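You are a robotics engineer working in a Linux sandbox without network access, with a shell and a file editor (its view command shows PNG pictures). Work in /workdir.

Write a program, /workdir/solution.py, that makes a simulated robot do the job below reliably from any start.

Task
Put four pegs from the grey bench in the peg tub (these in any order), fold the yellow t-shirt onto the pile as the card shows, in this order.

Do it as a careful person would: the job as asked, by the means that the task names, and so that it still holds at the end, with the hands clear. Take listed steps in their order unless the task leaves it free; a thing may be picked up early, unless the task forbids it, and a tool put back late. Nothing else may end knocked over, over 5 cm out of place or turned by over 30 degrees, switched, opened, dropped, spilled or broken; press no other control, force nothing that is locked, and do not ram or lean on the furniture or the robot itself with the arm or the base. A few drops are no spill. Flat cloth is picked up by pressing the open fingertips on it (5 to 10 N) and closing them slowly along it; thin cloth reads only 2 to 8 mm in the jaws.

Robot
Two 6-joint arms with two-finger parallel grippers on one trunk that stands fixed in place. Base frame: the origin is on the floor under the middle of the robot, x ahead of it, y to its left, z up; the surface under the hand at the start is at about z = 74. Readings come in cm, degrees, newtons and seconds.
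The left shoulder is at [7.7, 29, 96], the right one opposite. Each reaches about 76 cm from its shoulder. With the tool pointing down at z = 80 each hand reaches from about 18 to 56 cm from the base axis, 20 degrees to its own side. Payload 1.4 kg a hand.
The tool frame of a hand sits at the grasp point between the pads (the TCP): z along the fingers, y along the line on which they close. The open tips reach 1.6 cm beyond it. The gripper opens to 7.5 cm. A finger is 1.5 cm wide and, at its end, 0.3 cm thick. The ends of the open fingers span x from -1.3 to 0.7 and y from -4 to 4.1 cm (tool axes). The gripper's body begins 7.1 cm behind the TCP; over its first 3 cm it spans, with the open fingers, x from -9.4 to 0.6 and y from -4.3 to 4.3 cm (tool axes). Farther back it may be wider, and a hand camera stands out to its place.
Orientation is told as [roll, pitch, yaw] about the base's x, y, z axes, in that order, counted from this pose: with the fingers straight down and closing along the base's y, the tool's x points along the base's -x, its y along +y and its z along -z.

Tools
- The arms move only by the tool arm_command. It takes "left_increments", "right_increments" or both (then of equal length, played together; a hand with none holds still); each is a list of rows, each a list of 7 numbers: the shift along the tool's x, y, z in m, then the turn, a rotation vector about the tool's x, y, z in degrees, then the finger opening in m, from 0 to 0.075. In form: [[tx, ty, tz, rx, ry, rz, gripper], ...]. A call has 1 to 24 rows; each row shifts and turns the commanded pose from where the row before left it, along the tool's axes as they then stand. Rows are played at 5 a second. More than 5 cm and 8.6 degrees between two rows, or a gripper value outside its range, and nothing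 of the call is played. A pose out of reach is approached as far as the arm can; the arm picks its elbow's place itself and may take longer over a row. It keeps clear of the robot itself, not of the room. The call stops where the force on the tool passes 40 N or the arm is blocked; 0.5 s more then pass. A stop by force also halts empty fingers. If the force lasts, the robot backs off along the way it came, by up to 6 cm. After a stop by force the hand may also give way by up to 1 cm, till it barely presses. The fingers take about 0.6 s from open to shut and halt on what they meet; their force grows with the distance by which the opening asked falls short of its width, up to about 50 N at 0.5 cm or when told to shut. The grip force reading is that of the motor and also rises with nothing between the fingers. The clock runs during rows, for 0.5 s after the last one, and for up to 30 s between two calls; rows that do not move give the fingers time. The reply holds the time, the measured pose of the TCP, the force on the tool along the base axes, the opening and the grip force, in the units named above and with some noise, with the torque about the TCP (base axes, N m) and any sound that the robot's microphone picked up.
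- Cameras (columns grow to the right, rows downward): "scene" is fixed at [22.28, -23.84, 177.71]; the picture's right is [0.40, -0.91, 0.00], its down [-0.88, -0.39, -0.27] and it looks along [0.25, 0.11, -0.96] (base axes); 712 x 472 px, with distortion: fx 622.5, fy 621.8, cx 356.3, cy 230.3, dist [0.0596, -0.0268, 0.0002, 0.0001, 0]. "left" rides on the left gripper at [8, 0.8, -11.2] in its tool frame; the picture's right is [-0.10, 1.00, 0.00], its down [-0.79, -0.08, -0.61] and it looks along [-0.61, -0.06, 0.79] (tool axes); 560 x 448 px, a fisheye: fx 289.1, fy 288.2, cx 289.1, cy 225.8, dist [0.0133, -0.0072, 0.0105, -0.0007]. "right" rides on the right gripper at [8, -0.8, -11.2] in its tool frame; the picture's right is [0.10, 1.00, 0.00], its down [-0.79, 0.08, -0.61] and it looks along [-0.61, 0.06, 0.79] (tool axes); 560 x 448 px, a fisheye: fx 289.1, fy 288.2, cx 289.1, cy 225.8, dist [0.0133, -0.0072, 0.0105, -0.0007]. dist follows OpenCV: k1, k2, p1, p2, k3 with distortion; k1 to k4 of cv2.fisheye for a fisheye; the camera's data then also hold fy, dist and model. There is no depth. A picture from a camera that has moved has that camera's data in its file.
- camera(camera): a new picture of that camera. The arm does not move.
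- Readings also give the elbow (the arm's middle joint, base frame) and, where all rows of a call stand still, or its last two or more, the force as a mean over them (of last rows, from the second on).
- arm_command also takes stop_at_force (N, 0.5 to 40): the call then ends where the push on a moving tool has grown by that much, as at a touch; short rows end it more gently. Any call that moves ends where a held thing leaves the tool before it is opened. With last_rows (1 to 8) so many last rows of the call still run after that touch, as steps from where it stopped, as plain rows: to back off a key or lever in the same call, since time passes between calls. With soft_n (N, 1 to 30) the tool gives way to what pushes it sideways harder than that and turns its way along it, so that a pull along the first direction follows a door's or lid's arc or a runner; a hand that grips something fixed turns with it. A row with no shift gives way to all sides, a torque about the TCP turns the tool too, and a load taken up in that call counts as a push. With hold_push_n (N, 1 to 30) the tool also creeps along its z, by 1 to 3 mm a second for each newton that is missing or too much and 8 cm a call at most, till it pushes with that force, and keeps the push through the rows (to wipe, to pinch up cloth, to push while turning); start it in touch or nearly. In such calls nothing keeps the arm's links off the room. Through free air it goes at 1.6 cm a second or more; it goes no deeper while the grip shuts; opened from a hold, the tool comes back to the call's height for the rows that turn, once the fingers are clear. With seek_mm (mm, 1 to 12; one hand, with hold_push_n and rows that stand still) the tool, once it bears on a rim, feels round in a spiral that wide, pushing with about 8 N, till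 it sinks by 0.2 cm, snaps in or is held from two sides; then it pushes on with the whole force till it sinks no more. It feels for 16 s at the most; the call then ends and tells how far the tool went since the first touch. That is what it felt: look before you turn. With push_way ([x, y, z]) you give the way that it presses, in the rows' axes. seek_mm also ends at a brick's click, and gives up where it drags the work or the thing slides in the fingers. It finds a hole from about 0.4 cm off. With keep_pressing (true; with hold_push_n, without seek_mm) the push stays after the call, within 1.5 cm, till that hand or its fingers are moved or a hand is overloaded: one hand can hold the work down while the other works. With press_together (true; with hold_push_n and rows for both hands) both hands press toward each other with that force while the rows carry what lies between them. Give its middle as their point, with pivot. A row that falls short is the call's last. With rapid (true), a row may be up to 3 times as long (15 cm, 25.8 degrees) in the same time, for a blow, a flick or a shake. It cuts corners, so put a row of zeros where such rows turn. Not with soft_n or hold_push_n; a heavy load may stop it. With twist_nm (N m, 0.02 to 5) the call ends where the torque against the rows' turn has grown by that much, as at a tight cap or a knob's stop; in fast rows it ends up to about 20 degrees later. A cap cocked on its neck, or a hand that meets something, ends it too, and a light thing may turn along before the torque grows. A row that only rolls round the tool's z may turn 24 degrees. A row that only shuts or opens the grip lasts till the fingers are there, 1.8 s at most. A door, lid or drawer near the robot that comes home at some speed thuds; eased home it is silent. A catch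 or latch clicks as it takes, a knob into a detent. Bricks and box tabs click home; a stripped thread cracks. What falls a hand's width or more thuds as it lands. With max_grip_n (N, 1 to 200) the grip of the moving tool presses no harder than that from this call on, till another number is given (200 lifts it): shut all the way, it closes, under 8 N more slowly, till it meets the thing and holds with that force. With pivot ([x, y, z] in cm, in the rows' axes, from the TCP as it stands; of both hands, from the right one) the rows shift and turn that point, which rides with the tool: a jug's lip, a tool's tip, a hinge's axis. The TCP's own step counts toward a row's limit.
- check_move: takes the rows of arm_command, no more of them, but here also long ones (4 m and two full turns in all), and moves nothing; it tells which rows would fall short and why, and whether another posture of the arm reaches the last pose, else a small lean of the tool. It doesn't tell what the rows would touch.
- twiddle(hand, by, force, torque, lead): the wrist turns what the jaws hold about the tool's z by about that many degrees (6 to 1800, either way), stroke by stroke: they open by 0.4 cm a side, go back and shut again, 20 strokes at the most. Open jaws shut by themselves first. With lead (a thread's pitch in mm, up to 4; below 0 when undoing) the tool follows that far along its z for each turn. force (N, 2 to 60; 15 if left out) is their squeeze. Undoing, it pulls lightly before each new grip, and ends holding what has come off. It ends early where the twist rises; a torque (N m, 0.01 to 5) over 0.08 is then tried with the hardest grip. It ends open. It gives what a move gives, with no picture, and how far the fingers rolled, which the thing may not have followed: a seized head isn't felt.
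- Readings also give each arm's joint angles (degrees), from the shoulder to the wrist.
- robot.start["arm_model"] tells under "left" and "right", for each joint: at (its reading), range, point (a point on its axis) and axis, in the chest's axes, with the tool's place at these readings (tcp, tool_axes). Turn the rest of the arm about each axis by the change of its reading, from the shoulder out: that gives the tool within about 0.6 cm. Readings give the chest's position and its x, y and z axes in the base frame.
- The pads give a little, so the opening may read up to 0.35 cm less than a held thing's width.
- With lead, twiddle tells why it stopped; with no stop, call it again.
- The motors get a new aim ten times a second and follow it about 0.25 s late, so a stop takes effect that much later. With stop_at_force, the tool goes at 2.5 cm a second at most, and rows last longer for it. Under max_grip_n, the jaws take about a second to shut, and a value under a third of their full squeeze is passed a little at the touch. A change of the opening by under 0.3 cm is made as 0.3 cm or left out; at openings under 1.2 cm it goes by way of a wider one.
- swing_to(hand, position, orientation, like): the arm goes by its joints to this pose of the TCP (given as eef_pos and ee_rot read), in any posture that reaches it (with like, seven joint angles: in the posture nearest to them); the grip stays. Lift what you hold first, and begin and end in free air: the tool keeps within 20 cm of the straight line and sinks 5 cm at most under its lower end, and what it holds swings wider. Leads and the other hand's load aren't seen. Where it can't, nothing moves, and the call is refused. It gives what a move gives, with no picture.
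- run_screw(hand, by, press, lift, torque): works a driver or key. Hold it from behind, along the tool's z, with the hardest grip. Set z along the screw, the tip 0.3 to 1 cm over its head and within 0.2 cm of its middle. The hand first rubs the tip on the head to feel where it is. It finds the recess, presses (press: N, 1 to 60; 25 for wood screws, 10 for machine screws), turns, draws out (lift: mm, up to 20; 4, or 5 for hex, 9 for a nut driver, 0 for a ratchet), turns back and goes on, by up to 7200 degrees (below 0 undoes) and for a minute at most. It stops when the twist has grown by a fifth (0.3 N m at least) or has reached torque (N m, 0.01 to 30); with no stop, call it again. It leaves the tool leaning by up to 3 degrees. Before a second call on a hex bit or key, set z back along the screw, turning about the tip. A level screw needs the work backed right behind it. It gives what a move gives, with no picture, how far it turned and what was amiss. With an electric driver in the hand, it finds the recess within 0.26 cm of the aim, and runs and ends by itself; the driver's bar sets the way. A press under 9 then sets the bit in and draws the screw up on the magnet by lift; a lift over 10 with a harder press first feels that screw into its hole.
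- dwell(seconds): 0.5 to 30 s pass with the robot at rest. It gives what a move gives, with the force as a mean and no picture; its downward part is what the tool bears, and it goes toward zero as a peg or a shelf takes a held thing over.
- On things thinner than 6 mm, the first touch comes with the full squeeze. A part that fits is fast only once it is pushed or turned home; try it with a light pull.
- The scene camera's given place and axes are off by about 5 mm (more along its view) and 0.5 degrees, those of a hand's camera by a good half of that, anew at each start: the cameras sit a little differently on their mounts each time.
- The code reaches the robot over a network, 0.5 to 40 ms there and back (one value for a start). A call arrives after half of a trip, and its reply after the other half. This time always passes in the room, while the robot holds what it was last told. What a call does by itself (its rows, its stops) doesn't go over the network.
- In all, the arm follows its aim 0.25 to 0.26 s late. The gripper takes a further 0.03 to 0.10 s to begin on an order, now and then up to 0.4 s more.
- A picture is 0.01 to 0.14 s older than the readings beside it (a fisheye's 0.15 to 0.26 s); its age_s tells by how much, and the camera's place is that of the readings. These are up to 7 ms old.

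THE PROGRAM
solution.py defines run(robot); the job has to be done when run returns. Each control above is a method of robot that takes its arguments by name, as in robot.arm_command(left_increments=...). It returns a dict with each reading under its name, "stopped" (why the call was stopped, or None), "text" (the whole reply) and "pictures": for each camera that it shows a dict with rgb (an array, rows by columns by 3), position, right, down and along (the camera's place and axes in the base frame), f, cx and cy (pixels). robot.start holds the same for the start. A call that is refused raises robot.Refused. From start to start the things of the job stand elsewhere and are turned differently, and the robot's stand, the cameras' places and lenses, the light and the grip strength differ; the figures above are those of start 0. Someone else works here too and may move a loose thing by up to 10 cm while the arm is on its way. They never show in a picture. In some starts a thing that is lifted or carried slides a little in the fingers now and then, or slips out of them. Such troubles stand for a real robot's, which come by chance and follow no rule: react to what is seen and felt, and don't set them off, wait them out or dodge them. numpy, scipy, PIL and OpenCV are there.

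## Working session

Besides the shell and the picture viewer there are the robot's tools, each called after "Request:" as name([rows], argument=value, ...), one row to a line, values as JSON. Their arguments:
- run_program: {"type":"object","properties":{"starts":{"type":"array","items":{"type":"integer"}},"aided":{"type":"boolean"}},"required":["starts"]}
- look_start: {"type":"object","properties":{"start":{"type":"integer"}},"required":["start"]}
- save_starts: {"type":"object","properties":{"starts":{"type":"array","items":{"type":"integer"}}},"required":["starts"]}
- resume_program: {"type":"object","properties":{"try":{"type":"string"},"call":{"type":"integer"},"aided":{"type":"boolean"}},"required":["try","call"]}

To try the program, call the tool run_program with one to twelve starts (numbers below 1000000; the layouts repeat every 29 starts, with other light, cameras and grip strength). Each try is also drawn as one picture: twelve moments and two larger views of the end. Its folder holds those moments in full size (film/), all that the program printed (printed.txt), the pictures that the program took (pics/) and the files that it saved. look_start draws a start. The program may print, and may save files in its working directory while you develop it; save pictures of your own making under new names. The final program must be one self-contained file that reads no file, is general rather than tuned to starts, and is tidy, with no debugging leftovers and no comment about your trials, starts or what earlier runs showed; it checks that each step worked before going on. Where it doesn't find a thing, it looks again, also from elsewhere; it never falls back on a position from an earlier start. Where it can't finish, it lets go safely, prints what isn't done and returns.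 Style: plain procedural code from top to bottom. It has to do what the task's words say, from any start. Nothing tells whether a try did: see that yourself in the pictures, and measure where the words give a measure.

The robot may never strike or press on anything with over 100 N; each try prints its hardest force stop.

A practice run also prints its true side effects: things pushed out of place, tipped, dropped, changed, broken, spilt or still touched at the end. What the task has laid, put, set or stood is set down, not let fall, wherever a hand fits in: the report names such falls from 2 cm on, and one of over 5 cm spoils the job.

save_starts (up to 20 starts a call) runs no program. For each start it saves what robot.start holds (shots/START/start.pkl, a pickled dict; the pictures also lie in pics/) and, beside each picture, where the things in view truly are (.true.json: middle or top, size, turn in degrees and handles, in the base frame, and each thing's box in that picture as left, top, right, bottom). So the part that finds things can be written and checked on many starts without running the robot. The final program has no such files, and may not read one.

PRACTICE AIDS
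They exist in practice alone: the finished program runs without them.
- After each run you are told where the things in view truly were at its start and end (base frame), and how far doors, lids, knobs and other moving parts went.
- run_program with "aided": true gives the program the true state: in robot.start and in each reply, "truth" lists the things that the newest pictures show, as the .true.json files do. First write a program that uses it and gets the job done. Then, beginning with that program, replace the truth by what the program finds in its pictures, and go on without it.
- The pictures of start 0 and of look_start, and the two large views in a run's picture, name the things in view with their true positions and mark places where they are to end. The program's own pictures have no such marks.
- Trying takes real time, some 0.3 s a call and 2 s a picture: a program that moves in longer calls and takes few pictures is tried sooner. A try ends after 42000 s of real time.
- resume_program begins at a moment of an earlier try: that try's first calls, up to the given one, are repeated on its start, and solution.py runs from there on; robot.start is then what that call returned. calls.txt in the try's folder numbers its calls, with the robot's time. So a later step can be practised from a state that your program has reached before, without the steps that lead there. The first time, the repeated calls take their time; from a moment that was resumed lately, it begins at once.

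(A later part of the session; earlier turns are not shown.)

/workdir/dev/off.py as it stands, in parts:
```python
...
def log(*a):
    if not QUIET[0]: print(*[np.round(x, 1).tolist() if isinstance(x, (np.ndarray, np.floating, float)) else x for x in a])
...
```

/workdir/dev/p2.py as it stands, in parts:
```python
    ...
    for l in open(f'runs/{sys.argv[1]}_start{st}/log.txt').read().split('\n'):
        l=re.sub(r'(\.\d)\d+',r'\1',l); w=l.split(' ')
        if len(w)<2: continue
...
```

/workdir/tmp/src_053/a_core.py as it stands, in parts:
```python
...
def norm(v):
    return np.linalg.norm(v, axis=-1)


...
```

```bash
cd /workdir && cat src/e_cloth.py
```

```text
# ---------------------------------------------------------------- handling cloth

def see_shirt(z=BENCH + 0.4):
    """Look till the whole shirt has been seen; keep its top view and give its colours."""
    views, targets = [], [GRID[state["shirt"]].mean(0)]
    ground = (depth(closed(state["bench"], 15)) > 0) | (norm(GRID - state["pile"][:2]) < 18)
    ground = ground & (state["card"] < 5) | (depth(state["bench"]) > -1.5)
    for attempt in range(5):
        stands = ((110, 0, 0), (102, 0, 0), (102, 50, 0), (102, -50, 0))
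        views += itertools.islice(views_of(nearest_hand(targets[-1]), targets[-1], stands), 1)
        if any(width(hand) > 0.15 for hand in HANDS if holds(hand)):
            raise Trouble("the shirt clings to a hand")
        found = []
        if views:
            colours, quality = mosaic(views, z)
            found = patches(closed(coloured(colours, "yellow") & ground & (quality > 0), 0.4), 60)
        if not found:
            views += sweep("left", (5, -40)) + sweep("right", (-50, -5, 40))
            continue
        unseen = [GRID[patch].mean(0) for patch in patches(rim_of(found[0], 0, 1.5) & ground & (quality < 0.22), 0.5)]
        unseen = [place for place in unseen if norm(place - targets).min() > 4]
        if not unseen:
            break
        targets.append(unseen[0])
    if not found:
        raise Trouble("the shirt is not on the bench")
    printed = (depth(found[0]) > -4) & ground & (colours[..., 2] - colours[..., 0] > 0.3) & (state["obstacles"] > 2)
    printed &= depth(covered(outline(found[0]))) > -1.5 * (z < BENCH + 2)
    state["shirt"] = opened(ndimage.binary_fill_holes(found[0] | closed(printed | found[0], 0.6)), 0.4)
    state["shirt"] = patches(state["shirt"], 0)[0]
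    keep(colours)  #dev
    return colours


def corners_of(mask):
    """The convex corners of a mask: their places, the headings that lead into them, and their angles."""
    edge = ndimage.gaussian_filter1d(outline(mask), 1.5, axis=0, mode="wrap")
    before, after = (np.roll(edge, shift, 0) - edge for shift in (10, -10))
    angle = abs(wrap(heading(before) - heading(after)))
    angle[~mask[cell(edge + (before + after) / 2)]] = 180
    sharp = (angle == ndimage.minimum_filter1d(angle, 25, mode="wrap")) & (angle < 140)
    return edge[sharp], heading(before + after)[sharp], angle[sharp]


def pinch_options(hand, spot, yaw, fussy, period, surface=BENCH):
    """Costs and postures (over and on the cloth) of the pinches with level fingertips at a spot, the cheapest first.

    They close across about this yaw; with a period of 360 it also matters which finger is on which side.
    """
    turn, lean = choices(np.arange(-180, 180, 10), np.arange(-45, 53, 3))
    axes = tool(yaw + turn, lean)
    tcp = at(spot - 1.6 * axes[:, :2, 2], surface + tip_drop(axes, PINCH))
    ways = np.stack([solve(hand, tcp + height * UP, axes) for height in (3.5, -PRESS)], 1)
    cost = 0.05 * abs(ways[:, 1, 5]) + 0.5 * abs(lean) + 0.5 * np.clip(35 - ways[:, 0, 2], 0, None)
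    cost += fussy * abs(wrap(turn, period))
    able = np.flatnonzero((headroom(hand, ways).min(1) > -0.5) & (fussy * abs(wrap(turn, period)) < 46))
    order = able[np.argsort(cost[able])]
    return cost[order], ways[order]


def level_yaw(hand, joints):
    return heading(pose_of(hand, joints)[1][:, 1]) - 90


def plan_pinches(spots, yaws, fussy=0.3, period=180):
    """Postures of the best pinches for these hands at their spots; None if there are none."""
    options = {hand: pinch_options(hand, spots[hand], yaws[hand], fussy, period) for hand in spots}
    if not all(len(costs) for costs, _ in options.values()):
        return None
    if len(spots) == 1:
        return {hand: ways[0] for hand, (_, ways) in options.items()}
    costs = options["left"][0][:, None] + options["right"][0]
    order = np.argsort(costs, None)[:12000]
    for some in np.array_split(order, len(order) // 600 + 1):
        ways = {hand: options[hand][1][k] for hand, k in zip(HANDS, np.unravel_index(some, costs.shape))}
        apart = gap(ways).min(1) > 3
        if apart.any():
            return {hand: ways[hand][apart.argmax()] for hand in HANDS}


def shifted(hand, joints, shift):
    """These postures with the TCP shifted, where the arm can do that."""
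    tcp, axes = pose_of(hand, joints)
    moved = tilted(hand, tcp + shift, axes)
    return np.where(np.isnan(moved), joints, moved)


def seen_shift(hand, spot, z):
    """How far this hand sees the shirt's outline round a spot off from where the top view has it."""
    colours, quality = top_view(snapshot(hand), z)
    near = (norm(GRID - spot) < 9) & (depth(quality > 0.1) > 0.5)
    edge = GRID[near & (abs(depth(closed(coloured(colours, "yellow"), 0.4))) < 0.2)]
    shifts = np.stack(choices(*[np.arange(-2, 2.1, CELL)] * 2), 1)
    misfit = abs(depth(state["shirt"])[cell(edge - shifts[:, None])]).clip(0, 1.5).sum(1)
    return shifts[(misfit / max(len(edge), 30) + 0.08 * norm(shifts)).argmin()]


def approach(plans, opening, z=BENCH + 0.5, apart=3.0):
    """Bring the hands over their pinches and let each check its place by its own camera; give the shifts found.

    Neither hand shifts away from the other by more than this.
    """
    high = {hand: shifted(hand, plans[hand][0], 6 * UP) for hand in plans}
    if len(plans) == 2 and gap(high) < 2.5:
        high = {hand: plans[hand][0] for hand in plans}
    travel(high, opening=0)
    shifts = {hand: at(seen_shift(hand, pose_of(hand, plans[hand][1])[0][:2], z), 0) for hand in plans}
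    log("shifts", *shifts.values())  #dev
    for hand in plans:
        away = at(unit(heading(aim_point(hand) - aim_point(OTHER[hand]))), 0)
        shifts[hand] -= away * max(shifts[hand] @ away - apart, 0)
        plans[hand] = shifted(hand, plans[hand], shifts[hand])
    move({hand: [plans[hand][0]] for hand in plans}, opening=opening, rest=1)
    return shifts


def press(goals, deep, harder=dict.fromkeys(HANDS, 0)):
    """Go down to these postures, and trim them till the fingertips bear on the cloth as hard as they should.

    An arm is the stiffer the nearer it works to its base, and so is told to go less deep there.
    """
    far = {hand: norm(pose_of(hand, goals[hand])[0][:2] - BASE[hand][:2]) for hand in goals}
    wanted = {hand: (deep + harder[hand]) * np.clip((far[hand] / 46) ** 2, 0.55, 1) for hand in goals}
    off = {hand: deep - wanted[hand] for hand in goals}
    for _ in range(4):
        goals = {hand: shifted(hand, goals[hand], UP * np.clip(off[hand], -0.7, 0.7)) for hand in goals}
        try:
            move({hand: [goals[hand]] for hand in goals}, step=2, rest=1)
        except Trouble:
            wanted = {hand: 0.7 * wanted[hand] for hand in goals}
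            off = dict.fromkeys(goals, 0.6)
            continue
        off = {hand: lag(hand)[2] - wanted[hand] for hand in goals}
        log("press", *[np.r_[lag(hand), wanted[hand], state["reply"][hand + "_wrist_force"][2]] for hand in goals])  #dev
        if max(map(abs, off.values())) < 0.35:
            return


def pinch(plans, opening=PINCH):
    """Press the open fingertips on the cloth and close them, harder and again where they come up empty."""
    empty = list(plans)
    for attempt in range(3):
        harder = {hand: 0.3 * attempt + 0.08 * min(state["misses"][hand], 3) for hand in empty}
        press({hand: plans[hand][1] for hand in empty}, PRESS, harder)
        grip(empty, 0)
        log("shut", *[round(width(hand), 2) for hand in plans])  #dev
        empty = [hand for hand in plans if width(hand) < 0.11]
        if not empty:
            return
        state["misses"].update({hand: state["misses"][hand] + 1 for hand in empty})
        move({hand: [plans[hand][0]] for hand in empty}, opening=opening + 0.7 * (attempt + 1))
    raise Trouble("the cloth could not be pinched")


def release(hands, opening=PINCH):
    grip(hands, opening, rest=1)
    rise(hands, 6)


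def back_off(shifts, height):
    """Draw the open hands out of the cloth by these shifts, as far as they can go, and lift them."""
    with suppress(Trouble):
        move({hand: [shifted(hand, aim_joints(hand), shift)] for hand, shift in shifts.items()}, step=2)
    rise(shifts, height)


def yaw_of(hand):
    """The yaw of a hand, as postures takes it."""
    joints = aim_joints(hand)
    tcp, axes = pose_of(hand, joints)
    facing = bearing(hand, tcp)
    tilt = np.degrees(np.arctan2(axes[:2, 2] @ unit(facing), -axes[2, 2]))
    return heading(axes[:, 1] @ tool(facing, tilt) @ DOWN) + facing - 90


def carry(paths, yaws, step=4.6, rest=0):
    """Take the hands along these lists of points, in step, turning them evenly to these yaws."""
    ways = {}
    for hand, path in paths.items():
        facing = bearing(hand, path)
        first = wrap(yaw_of(hand) - bearing(hand, aim_point(hand)))
        rolls = np.linspace(first, np.clip(wrap(yaws[hand] - facing[-1]), -105, 105), len(path) + 1)[1:]
        ways[hand] = postures(hand, path, facing + rolls)
        for share, margin in ((1, -0.7), (0.5, -0.7), (0, -0.7), (0, -2)):
            others = postures(hand, path, facing + rolls * share, margin)
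            ways[hand] = np.where(np.isnan(ways[hand]), others, ways[hand])
    if len(path) > 1 and any(np.isnan(way[-1, 0]) for way in ways.values()):
        ways = {hand: way[:-1] for hand, way in ways.items()}
    both = {hand: ways.get(hand, aim_joints(hand)) for hand in HANDS}
    if gap(both).min() < -1:
        log("carry", gap(both), *[np.c_[paths[h], ways[h]] for h in paths])  #dev
        raise Trouble("the hands cannot take the cloth that way")
    move(ways, step=step, rest=rest)
    if not all(map(holds, paths)):
        raise Trouble("the cloth slipped")


def strain(hand, points):
    """How hard it is for a hand to work at these places on the bench: zero where it is easy."""
    far = norm(points - BASE[hand][:2])
    near_robot = np.clip(25 - points[..., 0], 0, None) * (abs(points[..., 1]) < 60)
    return 0.1 * np.clip(far - 56, 0, None) ** 2 + 3 * np.clip(far - 67, 0, None) + 0.3 * near_robot ** 2


def sampled(headings, count=6000):
    """Places on the bench, spread evenly, each with one of these headings."""
    draw = np.random.default_rng(0)
    places = GRID[(state["free_of_tub"] > 1) & (norm(GRID) < 85)]
    return places[draw.integers(len(places), size=count)], draw.choice(headings, count)


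def lay_path(end, trail, run, height, flare=1.0):
    """Points from this high and this far toward the trailing heading down to the end of a lay.

    With a flare above one the path flattens toward its end, which draws all of the cloth behind the hands.
    """
    shares = np.linspace(1, 0, 7)
    return at(end[:, None] + (run[:, None] * shares)[..., None] * unit(trail)[:, None],
              BENCH + 2.3 + height[:, None] * shares ** flare)


def best_lay(paths, cost):
    """Of the lays with these paths for the hands, the index of the cheapest that the arms can follow."""
    order = np.argsort(cost)
    for some in np.array_split(order[:1200], 8):
        ways = {hand: postures(hand, paths[hand][some], bearing(hand, paths[hand][some])) for hand in paths}
        able = np.all([~np.isnan(way).any((1, 2)) for way in ways.values()], 0)
        if len(ways) == 2:
            able &= gap(ways).min(1) > 2
        if able.any():
            return some[able.argmax()]
    raise Trouble("there is no room to lay the shirt out")


def hold_points(middles, trail, span):
    """Where the left and the right hand are, this far apart across the trailing heading, round these middles."""
    across = at(unit(90 + wrap(trail, 180)), 0)[..., None, :] * span / 2
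    return {"left": middles + across, "right": middles - across}


def lift_to(points, yaws):
    """Lift the cloth, upward first and then over, till the hands are at these points."""
    shares = np.linspace(0, 1, 7)[1:, None] ** vec(1.6, 1.6, 0.9)
    carry({hand: aim_point(hand) + (points[hand] - aim_point(hand)) * shares for hand in points}, yaws)


def stretch():
    """Draw the hands apart till the cloth between them is taut; give the span that it has."""
    for _ in range(16):
        across = aim_point("left") - aim_point("right")
        way = across / norm(across)
        held_back = (lag("right") - lag("left")) @ way
        log("span", norm(across), held_back)  #dev
        if held_back > 1.7 or norm(across) > 56:
            break
        carry({hand: (aim_point(hand) + way * side)[None] for hand, side in zip(HANDS, (1.5, -1.5))},
              {hand: yaw_of(hand) for hand in HANDS}, rest=1)
    return norm(across) - held_back - 0.5


def plan_strip(hand, way):
    """A path for one hand that draws what hangs from it into a strip trailing about this way, both ends in reach."""
    end, trail = sampled(ALL_ROUND, 30000)
    off = abs(wrap(trail - way))
    run = np.resize(vec(68, 60, 52), len(end))
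    paths = lay_path(end, trail, run, np.full(len(end), 51))
    room = state["free"][cell(placed(np.stack(choices(np.linspace(0, 48, 7), (-5, 5)), 1), end, trail))]
    cost = short_of(room, 5).sum(1) - 0.05 * np.minimum(room.min(1), 12) + 0.03 * off + 0.15 * short_of(-off, -40)
    cost += short_of(state["free"][cell(paths[:, 0])], 4) - 0.1 * run
    tips = end, end + 48 * unit(trail)
    cost += np.min([strain("left", left) + strain("right", right) for left, right in (tips, tips[::-1])], 0)
    cost += strain(hand, end) + 99 * (norm(paths[:, 0, :2] - BASE[hand][:2]) > 66)
    best = best_lay({hand: paths}, cost)
    log("strip", hand, end[best], trail[best], run[best], cost[best])  #dev
    return paths[best]


def lay_strip(hand, path):
    lift_to({hand: path[0]}, {hand: bearing(hand, path[0])})
    carry({hand: path[1:]}, {hand: bearing(hand, path[-1])})
    release([hand])
    state.update(shirt=norm(GRID - path[4, :2]) < 5, held=path[-1:, :2], way=path[0, 1] - path[-1, 1])


def let_go():
    """Free the hands: lay down what hangs from them, open them and lift them clear."""
    for _ in range(4):
        hanging = sorted((hand for hand in HANDS if holds(hand) and aim_point(hand)[2] > BENCH + 4), key=width)[-1:]
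        try:
            for hand in HANDS:
                if hand not in hanging:
                    release([hand], min(max(width(hand) + 1, 2.5), 7.5))
            for hand in hanging:
                park(OTHER[hand])
                lay_strip(hand, plan_strip(hand, 90 if hand == "left" else -90))
            return
        except Trouble as trouble:
            log("trouble letting go", trouble)  #dev
            continue


# ---------------------------------------------------------------- spreading the shirt

def plan_spread():
    """Where to spread the shirt for folding: the middle of its hem and the heading of its collar."""
    far = np.max([norm(GRID - BASE[hand][:2]) for hand in HANDS], 0)
    if depth(state["bench"] & (far < 66)).max() < 12:
        raise Trouble("too little of the bench lies within reach of both hands")
    hem, collar = sampled(np.arange(150, 211, 2.5), 60000)
< truncated lines 310-321 >
...cost += 2 * short_of(sleeves[:, 1::2, 0], 22).sum(1) + 0.3 * short_of(neck[..., 0], 21).sum(1)
    cost += 1.5 * short_of(points((31, 0))[:, 0, 1], -5)
    for hand, corner in zip(HANDS[::-1], np.swapaxes(points((1.4, 6)), 0, 1)):
        far = norm(corner - BASE[hand][:2])
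        cost += 0.015 * short_of(-far, -56) ** 2 + 0.5 * short_of(-far, -63.5) + 6 * short_of(-far, -66.5)
    set_heights(BENCH + state["card"])
    best = next((k for k in np.argsort(cost)[:500] if can_lay_hem(hem[k], collar[k])), None)
    map_things()
    if best is None:
        raise Trouble("there is no room to spread the shirt")
    log("spread at", hem[best], collar[best], cost[best])  #dev
    return hem[best], collar[best]


def can_lay_hem(hem, collar):
    paths = hold_points(plan_hem_lay(hem, collar), collar, BREADTH - 1)
    return gap({hand: postures(hand, path, bearing(hand, path), 0) for hand, path in paths.items()}).min() > 1.5


def work_area(hem, collar):
    """The cells that a shirt spread here covers, and those between it and the pile."""
    shirt = placed(vec((0, -16), (0, 16), (26, -18), (34, -25), (LENGTH, -20), (LENGTH, 30)), hem, collar)
    return covered(np.vstack([shirt, placed(vec((14, 0), (-14, 0)), state["pile"][:2], state["pile"][2])]))


def brink_from(place, way):
    """How far the bench goes on from this place toward this heading."""
    steps = np.arange(15, 70, 0.5)
    return steps[state["bench"][cell(place + steps[:, None] * unit(way))].argmin()]


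def plan_hem_lay(hem, collar):
    """Middles between the hands that lay the hanging shirt in its place, over the bench's edge if there is room."""
    brink = brink_from(hem, collar)
    if (hem + brink * unit(collar))[0] > PLATE[0] + 7:
        along, height = vec((brink + 4, 49), (brink + 4, 33), (brink + 3, 17), (brink - 3, 12), (brink * 0.65, 8),
                            (brink * 0.35, 5), (2.7, 2.3)).T
    else:
        run = min((hem[0] - PLATE[0] - 2) / -unit(collar)[0], LENGTH + 5)
        along, height = np.vstack([(run, 49), np.linspace((run, min(run + 1, 44)), (2, 2.3), 7)]).T
    return at(hem + along[:, None] * unit(collar), BENCH + height)


def plan_lay(span):
    """Middles between the hands that lay out what hangs between them toward the robot; and where it trails."""
    end, trail = sampled(np.arange(-60, 61, 5.0), 15000)
    run = np.resize(vec(39, 36, 33, 30), len(end))
    middles = lay_path(end, trail, run, np.maximum(run, 33), 1.3)
    sheet = np.stack(choices(np.linspace(0, 32, 5), np.linspace(-1, 1, 5)), 1)
    sheet[:, 1] *= np.interp(sheet[:, 0], (0, 32), (span / 2 + 2, 17))
    margins = np.where((sheet[:, 0] == 0) & (abs(sheet[:, 1]) < span / 2), 6, 3.5)
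    cost = short_of(state["free"][cell(placed(sheet, end, trail))], margins).sum(1) + 0.02 * abs(trail) - 0.3 * run
    cost += short_of(state["free"][cell(placed(vec((0, -12), (0, 0), (0, 12)), middles[:, 0, :2], trail))], 1).sum(1)
    for along, width_there in ((0, span), (30, 26)):
        for hand, points in hold_points(at(end + along * unit(trail), 0)[:, None], trail, width_there).items():
            cost += strain(hand, points[:, 0, :2])
    paths = hold_points(middles, trail, span)
    cost += sum(2 * short_of(-norm(paths[hand][:, 0, :2] - BASE[hand][:2]), -64) for hand in HANDS)
    best = best_lay(paths, cost)
    log("lay two", span, end[best], trail[best], run[best], cost[best])  #dev
    return middles[best], trail[best]


def smooth_out(yaw):
    """Set both pinches down and open them outward, so that the fingertips draw the pleats flat."""
    spots = {hand: aim_point(hand)[:2] + 1.6 * pose_of(hand, aim_joints(hand))[1][:2, 2] for hand in HANDS}
    landings = plan_pinches(spots, dict.fromkeys(HANDS, yaw), fussy=2, period=360)
    if landings:
        move({hand: [shifted(hand, landings[hand][1], 0.2 * UP)] for hand in HANDS}, step=2, rest=1)
        apart = at(2.2 * unit(heading(spots["left"] - spots["right"])), 0)
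        move({hand: [shifted(hand, aim_joints(hand), side * apart)] for hand, side in zip(HANDS, (1, -1))},
             step=0.8, opening=PINCH, rest=1)


def lay_by_two(plans, likely_hem):
    """Hang the shirt from two pinches, draw it taut and lay it out: in its place for folding if they hold the hem.

    Gives the kind of lay that it was.
    """
    span = norm(pose_of("left", plans["left"][1])[0] - pose_of("right", plans["right"][1])[0])
    in_place = plan_hem_lay(*state["spread"]), state["spread"][1]
    middles, trail = in_place if likely_hem else plan_lay(max(span, 40))
    approach(plans, PINCH)
    pinch(plans)
    hang = hold_points(middles, trail, max(span - 4, 20))
    lift_to({hand: hang[hand][0] for hand in HANDS}, dict.fromkeys(HANDS, wrap(trail, 180)))
    span = stretch()
    layers = np.array([width(hand) for hand in HANDS])
    by_hem = BREADTH - 8 < span < BREADTH + (4.5 if likely_hem else 1.5 if layers.max() < THICK else -1)
    log("taut", span, by_hem)  #dev
    middles, trail = in_place if by_hem else plan_lay(span)
    slack = np.linspace(0, 0 if by_hem else 2.5, len(middles))[:, None]
    paths, yaws = hold_points(middles, trail, span - slack), dict.fromkeys(HANDS, wrap(trail, 180))
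    lift_to({hand: paths[hand][0] for hand in HANDS}, yaws)
    carry({hand: paths[hand][1:] for hand in HANDS}, yaws, step=3.2)
    if by_hem:
        smooth_out(wrap(trail, 180))
    release(HANDS)
    state["shirt"] = norm(GRID - middles[-1, :2] - 18 * unit(trail)) < 5
    state["held"] = np.array([paths[hand][-1, :2] for hand in HANDS])
    state["by_neck"] = (span < LENGTH + 1) & (layers > max(THICK, layers.min() + 0.12))
    return "hem" if by_hem else "pair"


def lay_by_one(spots, yaws, ways, surface=BENCH):
    """Lay the shirt as a strip from the first of these spots that can be pinched, if possible by a single layer."""
    tried = 0
    for spot, yaw, way in zip(spots, yaws, ways):
        options = {hand: pinch_options(hand, spot, yaw, 0.2, 180, surface) for hand in HANDS}
        hand = min(HANDS, key=lambda hand: options[hand][0].min(initial=np.inf))
        if not len(options[hand][0]):
            continue
        plans, path = {hand: options[hand][1][0]}, plan_strip(hand, way)
        park(OTHER[hand])
        approach(plans, PINCH, surface + 0.5)
        pinch(plans)
        tried += 1
        if width(hand) < 0.65 or tried == 2:
            lay_strip(hand, path)
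            return
        release([hand])
    raise Trouble("no corner of the shirt could be pinched")


def find_hem():
    """The middle of the hem, the heading from it toward the collar, and its length, if the hem lies open."""
    places, _, _ = corners_of(state["shirt"])
    inside = depth(state["shirt"])
    best = 1, None
    for first, second in itertools.permutations(places, 2):
        span, middle, collar = norm(second - first), (first + second) / 2, heading(second - first) + 90
        if BREADTH - 6 < span < BREADTH + 3:
            edge = np.stack(choices(0, np.linspace(-0.5, 0.5, 13) * span), 1)
            sides = [np.stack(choices(np.arange(2, 15, 2), side * span / 2), 1) for side in (-1, 1)]
            edge, *sides = (abs(inside[cell(placed(line, middle, collar))]) for line in (edge, *sides))
            filled = inside[cell(middle + 9 * unit(collar))] > 6
            score = 4 - edge.max() - min(side.mean() for side in sides) - 0.4 * max(side.mean() for side in sides)
            if filled and score > best[0]:
                best = score, (middle, collar, span)
    log("hem", best[0])  #dev
    return best[1]


def shows_print(colours, hem, collar):
    """Whether the print shows on the chest of a shirt with the middle of its hem here."""
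    along, across = ((GRID - hem) @ unit(collar + turn) for turn in (0, 90))
    chest = (along > 15) & (along < 26) & (abs(across) < 8) & (depth(state["shirt"]) > 1.5)
    return (chest & (colours[..., 2] > colours[..., 0])).sum() * CELL ** 2 > 5


def lies_flat(hem, collar):
    """Whether the shirt covers its whole shape, as far as that is on the bench, with both sleeves out."""
    half = np.vstack([np.stack(choices(np.arange(6, 35, 2), np.arange(0, 15, 2)), 1),
                      [[2, 0], [2, 6], [2, 13], [32, 16.3], [38.5, 0], [39, 6]]])
    shape = np.vstack([half, half * (1, -1)])
    where = cell(placed(shape, hem, collar))
    along, across = ((GRID[state["shirt"]] - hem) @ unit(collar + turn) for turn in (0, 90))
    stray = (along < -3) | (along < 20) & (abs(across) > 17.5) | (along > LENGTH + 3)
    log("flat", shape[~state["shirt"][where] & state["bench"][where]][:6], stray.sum())  #dev
    unseen = ~state["bench"][where] | (GRID_X[where] < PLATE[0] + 5)
    return (state["shirt"][where] | unseen).all() and stray.sum() * CELL ** 2 < 2


def plan_pair(spots, yaws, fussy=0.3, period=180):
    """Pinches for the left and the right hand at these spots; None if the hands would have to cross or cannot."""
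    if abs(wrap(heading(spots[0] - spots[1]) - 90)) < 65:
        return plan_pinches(dict(zip(HANDS, spots)), dict(zip(HANDS, yaws)), fussy, period)


def pair_at(corners, pairs):
    """Pinches at the first of these pairs of corners that the hands can take; None if there is none."""
    places, inward, _ = corners
    for pair in pairs[:6]:
        order = sorted(pair, key=lambda k: -places[k, 1])
        plans = plan_pair(places[order] + 2.3 * unit(inward[order]), inward[order])
        if plans:
            log("pair", places[order])  #dev
            return plans


def pairs_to_take(places, least):
    """Pairs of these corners, the best first: those that may be the hem's, and those that open the shirt further.

    The hem is a straight edge that trailed in the last lay. The ends of a strip must be this far apart. A thick
    corner that was held less than the shirt's diagonal from the other one is likely the neck, and not taken again.
    """
    held, inside, hems, others = state["held"], depth(state["shirt"]), {}, {}
    trailing = abs((places - held[0]) @ unit(heading(held[-1] - held[0]) + 90))
    for new, old in itertools.permutations(range(len(places)), 2):
        span, off = norm(places[new] - places[old]), norm(held - places[old]).min()
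        edge = inside[cell(np.linspace(places[new], places[old], 15))]
        if len(held) == 1 and span > least:
            others[new, old] = span
        elif len(held) == 2 and trailing[new] > 12 and off < 8 and span > 20:
            neck = state["by_neck"][norm(held - places[old]).argmin()]
            others[new, old] = trailing[new] - 0.3 * off + 0.3 * span - 10 * neck
        elif len(held) == 2 and trailing[new] > trailing[old] > 13 and 22.5 < span < 34 and abs(edge - 1.8).max() < 2.4:
            hems[new, old] = trailing[new] + trailing[old]
    return [sorted(pairs, key=pairs.get, reverse=True) for pairs in (hems, others)]


def lay_by_a_corner(lays):
    """Lay the shirt from the corner that trailed last time, or else from a sharp and near one.

    Strips go to and fro, so that each end keeps to its own side.
    """
    places, inward, angles = corners_of(state["shirt"])
    cost = angles + norm(places) + 5 * np.minimum(strain("left", places), strain("right", places))
    if len(state["held"]):
        cost -= 5 * norm(places[:, None] - state["held"]).min(1)
    elif len(lays) > 1:
        cost += 40 * np.random.default_rng(len(lays)).random(len(cost))
    order = np.argsort(cost)
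    way = 90 if lays[-1] in ("strip", "turn") and state["way"] < 0 else -90
    lay_by_one(places[order] + 2.3 * unit(inward[order]), inward[order], itertools.repeat(way))
    return "strip"


def lay_open_shirt(hem, collar, face_up):
    """Lay an open shirt anew, each hand taking a corner of the side that is its own once the shirt lies face down.

    Where the hands would have to cross for that, one corner is first taken to its own side, and the rest trails.
    """
    sides = vec(1, -1) if face_up else vec(-1, 1)
    inner = GRID[depth(state["shirt"]) > 1.6]
    corners = [inner[(inner @ unit(collar + 135 * side)).argmax()] for side in sides]
    sleeves = [hem + station * unit(collar) + (outer - 2) * unit(collar + 90 * side)
               for side in sides for outer, station in [widest(hem, collar, side, np.arange(22, 38.0))]]
    spots, yaws = np.array(corners + sleeves), collar - np.r_[45 * sides, 90 * sides]
    for pair in ([2, 3], [0, 3], [2, 1]):
        plans = plan_pair(spots[pair], yaws[pair])
        if plans:
            log("known pair", pair, spots[pair])  #dev
            return lay_by_two(plans, False)
    lay_by_one(spots, yaws, (-90, 90, -90, 90))
    return "turn"


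def lay_anew(colours, lays):
    """Lay the shirt in the way that suits how it lies after these kinds of lay; give the kind of this one."""
    area = state["shirt"].sum() * CELL ** 2
    if lays[-1] == "hem" and area > 950:
        return lay_open_shirt(*state["spread"], shows_print(colours, *state["spread"]))
    found = find_hem() if lays[-1] in ("hem", "pair") else None
    if found:
        hem, collar, span = found
        face_up = shows_print(colours, hem, collar)
        spots = placed(vec((1, 1.9 - span / 2), (1, span / 2 - 1.9)), hem, collar)
        plans = None if face_up else plan_pair(spots, [collar - 180] * 2, 1, 360)
        log("face up", face_up, collar, bool(plans))  #dev
        if plans:
            return lay_by_two(plans, True)
        if face_up or area > 950:
            return lay_open_shirt(hem, collar, face_up)
    if len(state["held"]):
        corners = corners_of(state["shirt"])
        sure = lays[-1] == "turn" or lays[-3:] == ["strip"] * 3
        hems, others = pairs_to_take(corners[0], 34 if sure else 40 if lays[-2:] == ["strip"] * 2 else 44)
        plans = pair_at(corners, hems) if lays[-1] == "pair" and lays[-2] in ("pair", "hem") else None
        if plans:
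            return lay_by_two(plans, True)
        plans = pair_at(corners, others) if lays[-4:] != ["pair"] * 4 and (area > 400 or sure) else None
        if plans:
            return lay_by_two(plans, False)
    return lay_by_a_corner(lays)


def spread_shirt():
    """Open the shirt, corner by corner, till it lies flat and face down; give the middle of its hem and its heading."""
    state["held"], lays = np.zeros((0, 2)), ["none"]
    while state["lays"] < MOST_LAYS:
        state["lays"] += 1
        try:
            colours = see_shirt()
            if lays[-1] == "hem":
                hem, collar = middle_line(*state["spread"], {1: BREADTH / 2, -1: BREADTH / 2})
                if lies_flat(hem, collar) and not shows_print(colours, hem, collar):
                    return hem, collar
            lays.append(lay_anew(colours, lays))
        except Trouble as trouble:
            log("trouble", trouble)  #dev
            state["held"] = np.zeros((0, 2))
            lays.append("none")
            let_go()
            if lays[-6:] == ["none"] * 6:
                raise
    raise Trouble("the shirt could not be spread")
```

```bash
cd /workdir; cat > dev/dr.py <<'E'
from off import *
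import glob
rows=[]
for f in sorted(glob.glob('runs/0[45]*_start*/log.txt')):
    L=open(f).read().split('\n'); prev=np.zeros(3); last=None; force=None; lagz=None
    for l in L:
        l=re.sub(r'(\.\d)\d+',r'\1',l); w=l.split(' ')
        if len(w)<2: continue
        if w[1]=='press' and len(w)==3: p=eval(w[2]); force=p[4]; lagz=p[2]
        if w[1]=='deeper': force=float(w[3]); lagz=eval(w[2])[2]
        if w[1]=='free' and len(w)==4: free=float(w[3])
        if w[1]=='dragged' and w[2]!='home' and len(w)>=8: last=w,force,lagz
        if w[1] in('slid','stack') and "'gree'" in l and "'blue'" in l:
            T=eval('['+l.split(w[1]+' ',1)[1].replace(') (','),(')+']'); g,b=T[:2]
            d=np.r_[(np.array(b[1])-g[1])[:2],b[2]-g[2]]
            if last and w[1]=='slid':
                rows.append((norm(d[:2]-prev[:2]),f.split('/')[1],last[0][3],last[0][4],last[0][5],last[1],last[2],last[0][6],last[0][7],(d-prev).round(1).tolist(), round(float(norm(np.array(eval(last[0][3]))-(6,-30))))))
            prev=d; last=None
print(len(rows), np.percentile([r[0] for r in rows],(50,75,90,95)))
for r in sorted(rows,key=lambda r:-r[0])[:22]: print(f'{r[0]:.1f}',*r[1:])
E
python3 dev/dr.py
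```

```text
69 [0.41231056 0.89442719 1.25608472 2.35432698]
8.7 054_start273 [57.7,-56.5] [-6.6,14.6] 20.0 14.2 1.3 [2.1,-2.4,1.0] 12.4 [3.6, -7.9, -11.0] 58
4.7 054_start273 [53.1,-43.8] [-7.0,12.4] 4.9 11.6 1.1 [2.1,-3.3,0.9] 16.7 [3.8, -2.8, 6.0] 49
3.7 054_start262 [48.7,-57.6] [-2.5,15.8] -6.0 11.9 1.1 [0.5,-1.8,1.2] 14.8 [0.0, -3.7, 1.0] 51
2.5 054_start273 [57.3,-55.5] [-6.7,14.5] 20.0 15.4 1.2 [3.0,-1.6,1.1] 14.6 [1.7, -1.9, -5.0] 57
2.1 053_start273 [54.6,-43.1] [-6.9,10.1] 15.8 12.5 1.0 [3.0,-1.2,1.1] 16.7 [0.5, -2.0, -3.0] 50
1.5 053_start270 [41.5,-59.6] [1.0,16.0] -6.5 11.4 1.0 [0.6,-1.8,1.0] 17.2 [-0.2, -1.5, -3.0] 46
1.4 053_start261 [63.6,-68.9] [-7.0,14.4] 20.0 8.1 3.0 [2.9,-1.7,2.1] 12.2 [0.2, -1.4, -1.0] 70
1.2 053_start261 [63.1,-69.9] [-6.7,14.5] 20.0 7.9 3.0 [3.0,-2.6,2.1] 9.1 [-0.2, -1.2, -2.0] 70
1.2 054_start261 [62.9,-69.9] [-6.3,14.7] 20.0 8.5 3.2 [3.4,-2.6,2.4] 9.5 [-0.2, -1.2, -3.0] 69
1.2 054_start262 [48.9,-72.0] [-0.8,16.0] 20.0 14.7 1.5 [1.8,-2.0,1.1] 10.7 [-0.2, -1.2, -3.0] 60
1.2 053_start261 [60.3,-59.5] [-7.6,14.1] 20.0 15.0 1.6 [1.9,-0.6,0.9] 10.4 [0.0, 1.2, 1.0] 62
1.1 053_start276 [63.9,-57.7] [-9.1,13.1] 18.1 14.8 1.8 [3.2,-1.5,1.2] 10.0 [0.2, -1.1, -3.0] 64
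1.1 053_start280 [44.7,-63.9] [0.2,16.0] 12.1 13.9 0.9 [1.1,-1.7,0.8] 16.4 [-0.2, -1.1, -3.0] 51
1.1 053_start262 [48.8,-72.1] [-1.7,15.9] 19.9 17.2 1.5 [1.9,-1.8,1.1] 12.2 [-0.2, -1.1, -3.0] 60
1.1 053_start261 [54.4,-46.3] [-8.6,13.3] 16.4 12.4 1.2 [3.2,-1.7,1.0] 15.9 [-0.4, -1.0, 0.0] 51
1.0 054_start276 [63.9,-57.7] [-9.1,13.2] 5.6 13.6 1.8 [2.8,-1.3,1.2] 11.5 [0.2, -1.0, -3.0] 64
0.9 054_start267 [53.7,-43.6] [-7.6,12.2] 20.0 13.3 0.8 [2.3,-1.1,0.9] 18.7 [0.0, -0.9, -2.0] 50
0.9 053_start261 [59.8,-60.9] [-7.0,14.4] 18.0 17.7 1.6 [2.8,-1.7,1.1] 12.9 [0.4, 0.8, 0.0] 62
0.9 053_start266 [47.5,-59.2] [-0.3,16.0] 20.0 13.2 0.9 [1.1,-1.4,0.9] 15.9 [0.5, 0.7, -1.0] 51
0.8 053_start275 [43.2,-48.6] [-0.4,16.0] -2.6 14.2 0.9 [-0.1,-2.1,1.1] 22.5 [0.2, -0.8, -2.0] 42
0.8 054_start280 [44.8,-63.0] [1.2,16.0] 20.0 10.9 1.0 [0.9,-1.4,0.9] 13.5 [0.7, 0.4, 0.0] 51
0.8 053_start266 [48.1,-44.5] [-1.3,12.6] 20.0 13.7 0.8 [0.6,-1.4,0.9] 19.0 [0.0, -0.8, 1.0] 45
```

```bash
cd /workdir && cat dev/hooks2.py; ls runs/053_start273 | head -30; sed -n '228,242p' runs/054_start273/calls.txt | cut -c1-140; ls runs/054_start273; cat dev/ed.py
```

```text
def restore(robot, path):
    robot = Counted(robot)
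    robot.start = dict(robot.start, pictures=pickle.load(open('/workdir/shots/0/start.pkl', 'rb'))['pictures'])
    wake(robot)
    saved = pickle.loads(zlib.decompress(open(path, 'rb').read()))
    state.update({k: v for k, v in saved.items() if k not in ('aim', 'opening', 'kept', 'truth')}); state['card'] = state['card'].astype(float); state['heap'] = 0
    map_things()
    row = lambda h: [[0, 0, -0.01, 0, 0, 0, round(state['opening'][h] / 100, 4) * (width(h) > 1.2)]] * 2
    state['reply'] = state['robot'].arm_command(left_increments=row('left'), right_increments=row('right'), stop_at_force=0.5)
    log('resync', state['reply']['stopped'])
    state['aim'] = {hand: read_pose(hand) for hand in HANDS}
    state['opening'] = {h: min(width(h), 7.5) * (width(h) > 1.2) for h in HANDS}
    log('lag', lag('left'), lag('right'))


def keep_views():
    state['robot'].camera(camera='scene')
    state['robot'].camera(camera='right')


def side_view(hand, target, far=22, height=81):
    """a low picture of a place, for my own eyes"""
    park(OTHER[hand])
    facing = bearing(hand, target)
    for tilt in (100, 90, 80, 70, 60):
        for z in (height, height + 3, height + 6):
            axes = tool(facing + 180, tilt, facing)
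            for ax in (tool(facing + 90, tilt, facing), tool(facing - 90, tilt, facing), tool(facing, tilt - 20)):
                joints = solve(hand, at(target - far * unit(facing), z), ax)
                if leeway(hand, joints) > 0.5:
                    travel({hand: joints}, opening=0, rest=2); snapshot(hand); log('side view', tilt, z, joints); return
    log('no side view')
calls.txt
ck_docked.pkl
ck_flat.pkl
ck_hem.pkl
ck_home.pkl
ck_known.pkl
ck_pegs.pkl
ck_pile.pkl
ck_sides.pkl
film
film.png
log.txt
pics
printed.txt
solution.py
top01.pkl
top02.pkl
top03.pkl
top04.pkl
top05.pkl
top06.pkl
top07.pkl
top08.pkl
top09.pkl
top10.pkl
top11.pkl
top12.pkl
top13.pkl
top14.pkl
top15.pkl
228 328.0 s arm_command
229 329.0 s arm_command
230 331.8 s arm_command
231 332.8 s dwell
232 332.8 s camera
233 334.3 s arm_command
234 335.3 s dwell
235 335.3 s camera
236 343.5 s arm_command
237 345.0 s arm_command
238 346.1 s arm_command
239 347.1 s arm_command
240 349.4 s arm_command
241 350.3 s arm_command
242 351.9 s arm_command
calls.txt
film
film.png
log.txt
pics
printed.txt
solution.py
top01.pkl
top02.pkl
def sub(f,*pairs):
    if isinstance(pairs[0],str): pairs=[pairs]
    f='/workdir/'+f; s=open(f).read()
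    for a,b in pairs:
        assert s.count(a)==1,(f,a,s.count(a)); s=s.replace(a,b)
    open(f,'w').write(s)
def cut(f,a,b,new):
    f='/workdir/'+f; s=open(f).read(); i=s.index(a); j=s.index(b,i+1) if b else len(s); open(f,'w').write(s[:i]+new+s[j:])
```

```bash
cd /workdir && cat src/f_fold.py
```

```text
# ---------------------------------------------------------------- folding

def edges(hem, collar, stations):
    """How far the shirt reaches to either side of its middle line, at these distances from its hem."""
    across = np.arange(-30, 30, CELL)
    inside = state["shirt"][cell(placed(np.stack(choices(stations, across), 1), hem, collar))].reshape(len(across), -1)
    return np.stack([across[inside.argmax(0)], across[::-1][inside[::-1].argmax(0)]]) * inside.any(0)


def ends(hem, collar, places):
    """Where the shirt begins and ends along its length, at these distances from its middle line."""
    return 20 - edges(hem + 20 * unit(collar), collar + 90, places)[::-1]


def reach_of(hem, collar, side, stations):
    return side * edges(hem, collar, stations)[int(side > 0)]


def widest(hem, collar, side, stations):
    """How far the shirt reaches out on this side within these distances from its hem, and at which distance."""
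    reaches = ndimage.uniform_filter1d(reach_of(hem, collar, side, stations), 3)
    return reaches.max(), stations[reaches > reaches.max() - 0.7].mean()


def middle_line(hem, collar, halves):
    """The middle of the hem and the heading of the collar, measured from the sides that are {side: this far out}."""
    stations = np.arange(8, 24.0 if min(halves.values()) > 12 else 34.0)
    for _ in range(2):
        middles = np.mean([side * (reach_of(hem, collar, side, stations) - half) for side, half in halves.items()], 0)
        slope, offset = np.polyfit(stations, middles, 1)
        hem, collar = hem + offset * unit(collar + 90), collar + np.degrees(np.arctan(slope))
    return hem + np.median(ends(hem, collar, np.arange(-5, 6.0))[0]) * unit(collar), collar


def arc(shift, height, landing):
    """Distances and heights along an arc that ends this far above the bench."""
    shares = np.linspace(0, 1, 13)[1:]
    return shift * (1 - np.cos(np.pi * shares)) / 2, height * np.sin(np.pi * shares) ** 1.3 + landing * shares


def plan_flap(hand, spot, way, shift, tilt):
    """Cost, pinch and postures that take an edge at a spot over in an arc, the tool tilting back toward the fold."""
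    costs, plans = (values[:150] for values in pinch_options(hand, spot, way + 90, 1, 180))
    along, height = arc(shift, 0.36 * shift, 0.5)
    tilts = turned(at(unit(way + 90), 0) * np.linspace(0, tilt, len(along) + 1)[1:, None])
    axes = tilts @ pose_of(hand, plans[:, 1])[1][:, None]
    tips = spot + along[:, None] * unit(way)
    ways = tilted(hand, at(tips - 1.6 * axes[..., :2, 2], BENCH + height + tip_drop(axes, 0.3)), axes)
    forced = np.degrees(np.arccos((pose_of(hand, ways)[1][..., 2] * axes[..., 2]).sum(-1).clip(-1, 1))).max(1)
    costs = np.where(headroom(hand, ways).min(1) > -0.5, costs + forced, np.inf)
    best = np.argsort(costs)[:1]
    return costs[best].min(initial=np.inf), plans[best], ways[best]


def fold_edge(hem, collar, side, stations, line, slant, tilt):
    """Take the shirt's side, where it is widest within these distances from the hem, over a fold at this line."""
    for again in range(3):
        outer, station = widest(hem, collar, side, stations)
        if outer < line + 2.8:
            return
        spot = placed(vec((station, side * (outer - 1.1))), hem, collar)[0]
        shift = 2 * (max(outer, BREADTH / 2 + (tilt > 0) - 2 * again) - line) - 3.8
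        options = {(hand, less): plan_flap(hand, spot, collar - (90 - slant) * side, shift, tilt - less)
                   for hand in HANDS for less in {0, tilt / 2, tilt}}
        hand, less = min(options, key=lambda option: options[option][0] + option[1])
        cost, plans, ways = options[hand, less]
        log("flap", hand, side, station, outer, line, shift, tilt - less, cost)  #dev
        if np.isinf(cost):
            raise Trouble("a fold is out of reach")
        plans = {hand: plans[0]}
        try:
            park(OTHER[hand])
            found = approach(plans, PINCH)[hand]
            pinch(plans)
            move({hand: shifted(hand, ways[0], found)}, step=3, rest=1)
            move({hand: [shifted(hand, aim_joints(hand), UP * (tilt - less) / 60)]}, opening=2.5, rest=1)
            back_off({hand: -4 * pose_of(hand, aim_joints(hand))[1][:, 2]}, 5)
        except Trouble as trouble:
            log("trouble", trouble)  #dev
            release([hand])
        see_shirt()
        log("edges", edges(hem, collar, np.arange(2, 40, 6.0)))  #dev
    raise Trouble("a side would not stay folded")


def fold_sides(hem, collar):
    """Fold each side in, at the hem so far that the chest will hide it, then by the sleeve; give the middle line."""
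    corner, sleeve = np.arange(2, 3.1, 0.5), np.arange(25, 37.0)
    fold_edge(hem, collar, 1, corner, AT_HEM + 0.7, 0, 0)
    hem, collar = middle_line(hem, collar, {-1: BREADTH / 2})
    fold_edge(hem, collar, 1, sleeve, AT_SLEEVE, 7, 45)
    hem, collar = middle_line(hem, collar, {-1: BREADTH / 2})
    fold_edge(hem, collar, -1, corner, AT_HEM, 0, 0)
    first = np.median(reach_of(hem, collar, 1, sleeve))
    log("first", first)  #dev
    fold_edge(hem, collar, -1, sleeve, AT_SLEEVE + np.clip(AT_SLEEVE - first, -0.7, 0.5), 7, 45)
    return middle_line(hem, collar, {1: AT_SLEEVE, -1: AT_SLEEVE})


def plan_hem_fold(spots, collar, shift, draw):
    """Pinches at these spots, and the postures that lift them to draw the shirt back, then roll them over."""
    along = arc(shift, 0, 0)[0]
    height = np.interp(along, (0, 2.5, 8, shift - 7, shift - 2.5, shift), (0, 4, 6.5, 7, 5, 1.5))
    along = short_of(draw, along)
    path = at(along[:, None] * unit(collar), np.maximum(height, 2.2 * draw * (1 - along / 24)))
    plans = plan_pinches(dict(zip(HANDS, spots)), dict(zip(HANDS, (collar + 135, collar - 135))), fussy=1)
    yaws = plans and {hand: level_yaw(hand, plans[hand][1]) + spin for hand, spin in zip(HANDS, (-70, 70))}
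    landings = plans and plan_pinches(dict(zip(HANDS, spots + path[-1, :2])), yaws, 1.5, 360)
    log("hem fold", spots, shift, draw, bool(plans), bool(landings))  #dev
    shares = np.linspace(0, 1, len(path) + 1)[1:, None]
    for splay in (0, 6, 12, 18, 24) if landings else ():
        ways = {}
        for hand, side in zip(HANDS, (-1, 1)):
            both = np.array([plans[hand][1], landings[hand][1]])
            first, last = pose_of(hand, both)[0]
            points = first + path + (last - first - at(path[-1, :2], 0)) * shares + PRESS * UP
            apart = turned(at(-side * unit(collar), 0) * splay * np.sin(np.pi * shares).clip(0, 0.6) / 0.6)
            ways[hand] = tilted(hand, points, apart @ pose_of(hand, between(both, shares[:, 0]))[1])
        if gap(ways).min() > 2.2:
            return plans, ways


def fold_hem(hem, collar):
    """Fold the hem up to the collar by its corners, first drawing the shirt back where it lies too near the robot.

    It goes slowly, so that the upper half does not drag the lower one along.
    """
    sides = edges(hem, collar, np.arange(1.5, 4)).mean(1)
    sides = sides.mean() + max(np.ptp(sides) / 2 - 1.2, 5.5) * vec(-1, 1)
    corners = placed(np.stack([ends(hem, collar, sides)[0].clip(-1.5, 2) + 1.4, sides], 1), hem, collar)
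    too_near = 24.5 - (corners + HEM_SHIFT * unit(collar))[:, 0].min()
    draw = np.clip(max(too_near, LENGTH - 4 - brink_from(hem, collar)), 0, 9)
    for inset, more in itertools.product(range(5), (0, 2)):
        planned = plan_hem_fold(corners + inset * unit(collar), collar, HEM_SHIFT - 2 * inset, draw + more)
        if planned:
            break
    else:
        raise Trouble("the hem fold is out of reach")
    plans, ways = planned
    found = approach(plans, PINCH, apart=0.2)
    pinch(plans)
    move({hand: shifted(hand, ways[hand], found[hand]) for hand in HANDS}, step=1.2, rest=1)
    release(HANDS)
    state["shirt"] = norm(GRID - hem - (32 - draw) * unit(collar)) < 5


def find_fold(place, collar):
    """The middle of the fold of a shirt that is folded in half about here, and the heading from it."""
    across = np.arange(-6, 6.5, 0.5)
    for _ in range(2):
        place = place + np.median(edges(place, collar, np.arange(3, 12.0)).mean(0)) * unit(collar + 90)
        slope, offset = np.polyfit(across, ends(place, collar, across)[0], 1)
        place, collar = place + offset * unit(collar), collar - np.degrees(np.arctan(slope))
    return place, collar


def sticks_out():
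    """Whether the outermost bits of the folded shirt stand out of its body."""
    spots = GRID[state["shirt"]] @ unit(box_of(opened(state["shirt"], 2.5))[1] + vec(0, 90)).T
    least, low, high, most = np.percentile(spots, (0, 2, 98, 100), axis=0)
    log("out", low - least, most - high)  #dev
    return np.max([low - least, most - high]) > 2.35


def lies_neat(size):
    """Whether the folded shirt is square and of about this size, with nothing sticking out.

    What hangs over the bench's edge is not seen, and is missing from its length.
    """
    sides = vec(*box_of(opened(state["shirt"], 2.5))[2:])
    square = state["shirt"].sum() * CELL ** 2 > 0.8 * sides.prod()
    log("neat", sides, 100 * state["shirt"].sum() * CELL ** 2 / sides.prod())  #dev
    sides[0] += 1.0 * (state["shirt"] & ~state["bench"]).any()
    return square and abs(sides - size).max() < 2.4 and not sticks_out()


def fold_shirt():
    """Spread the shirt and fold it to the size of those on the pile, anew if need be; give its fold and heading."""
    for attempt in range(FOLD_TRIES):
        hem, collar = spread_shirt()
        checkpoint("flat")  #dev
        try:
            hem, collar = fold_sides(hem, collar)
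            checkpoint("sides")  #dev
            fold_hem(hem, collar)
            see_shirt(BENCH + 1.2)
            fold, collar = find_fold(hem + ends(hem, collar, np.zeros(1))[0] * unit(collar), collar)
            log("packet", fold, collar, edges(fold, collar, np.arange(1, 24, 3.0)), ends(fold, collar, np.arange(-8, 9, 4.0)))  #dev
            checkpoint("hem")  #dev
            if lies_neat(FOLDED - SETTLING) or attempt == FOLD_TRIES - 1 or state["lays"] > MOST_LAYS - 15:
                return fold, collar
        except Trouble as trouble:
            log("trouble", trouble)  #dev
            let_go()
    raise Trouble("the shirt could not be folded")
```

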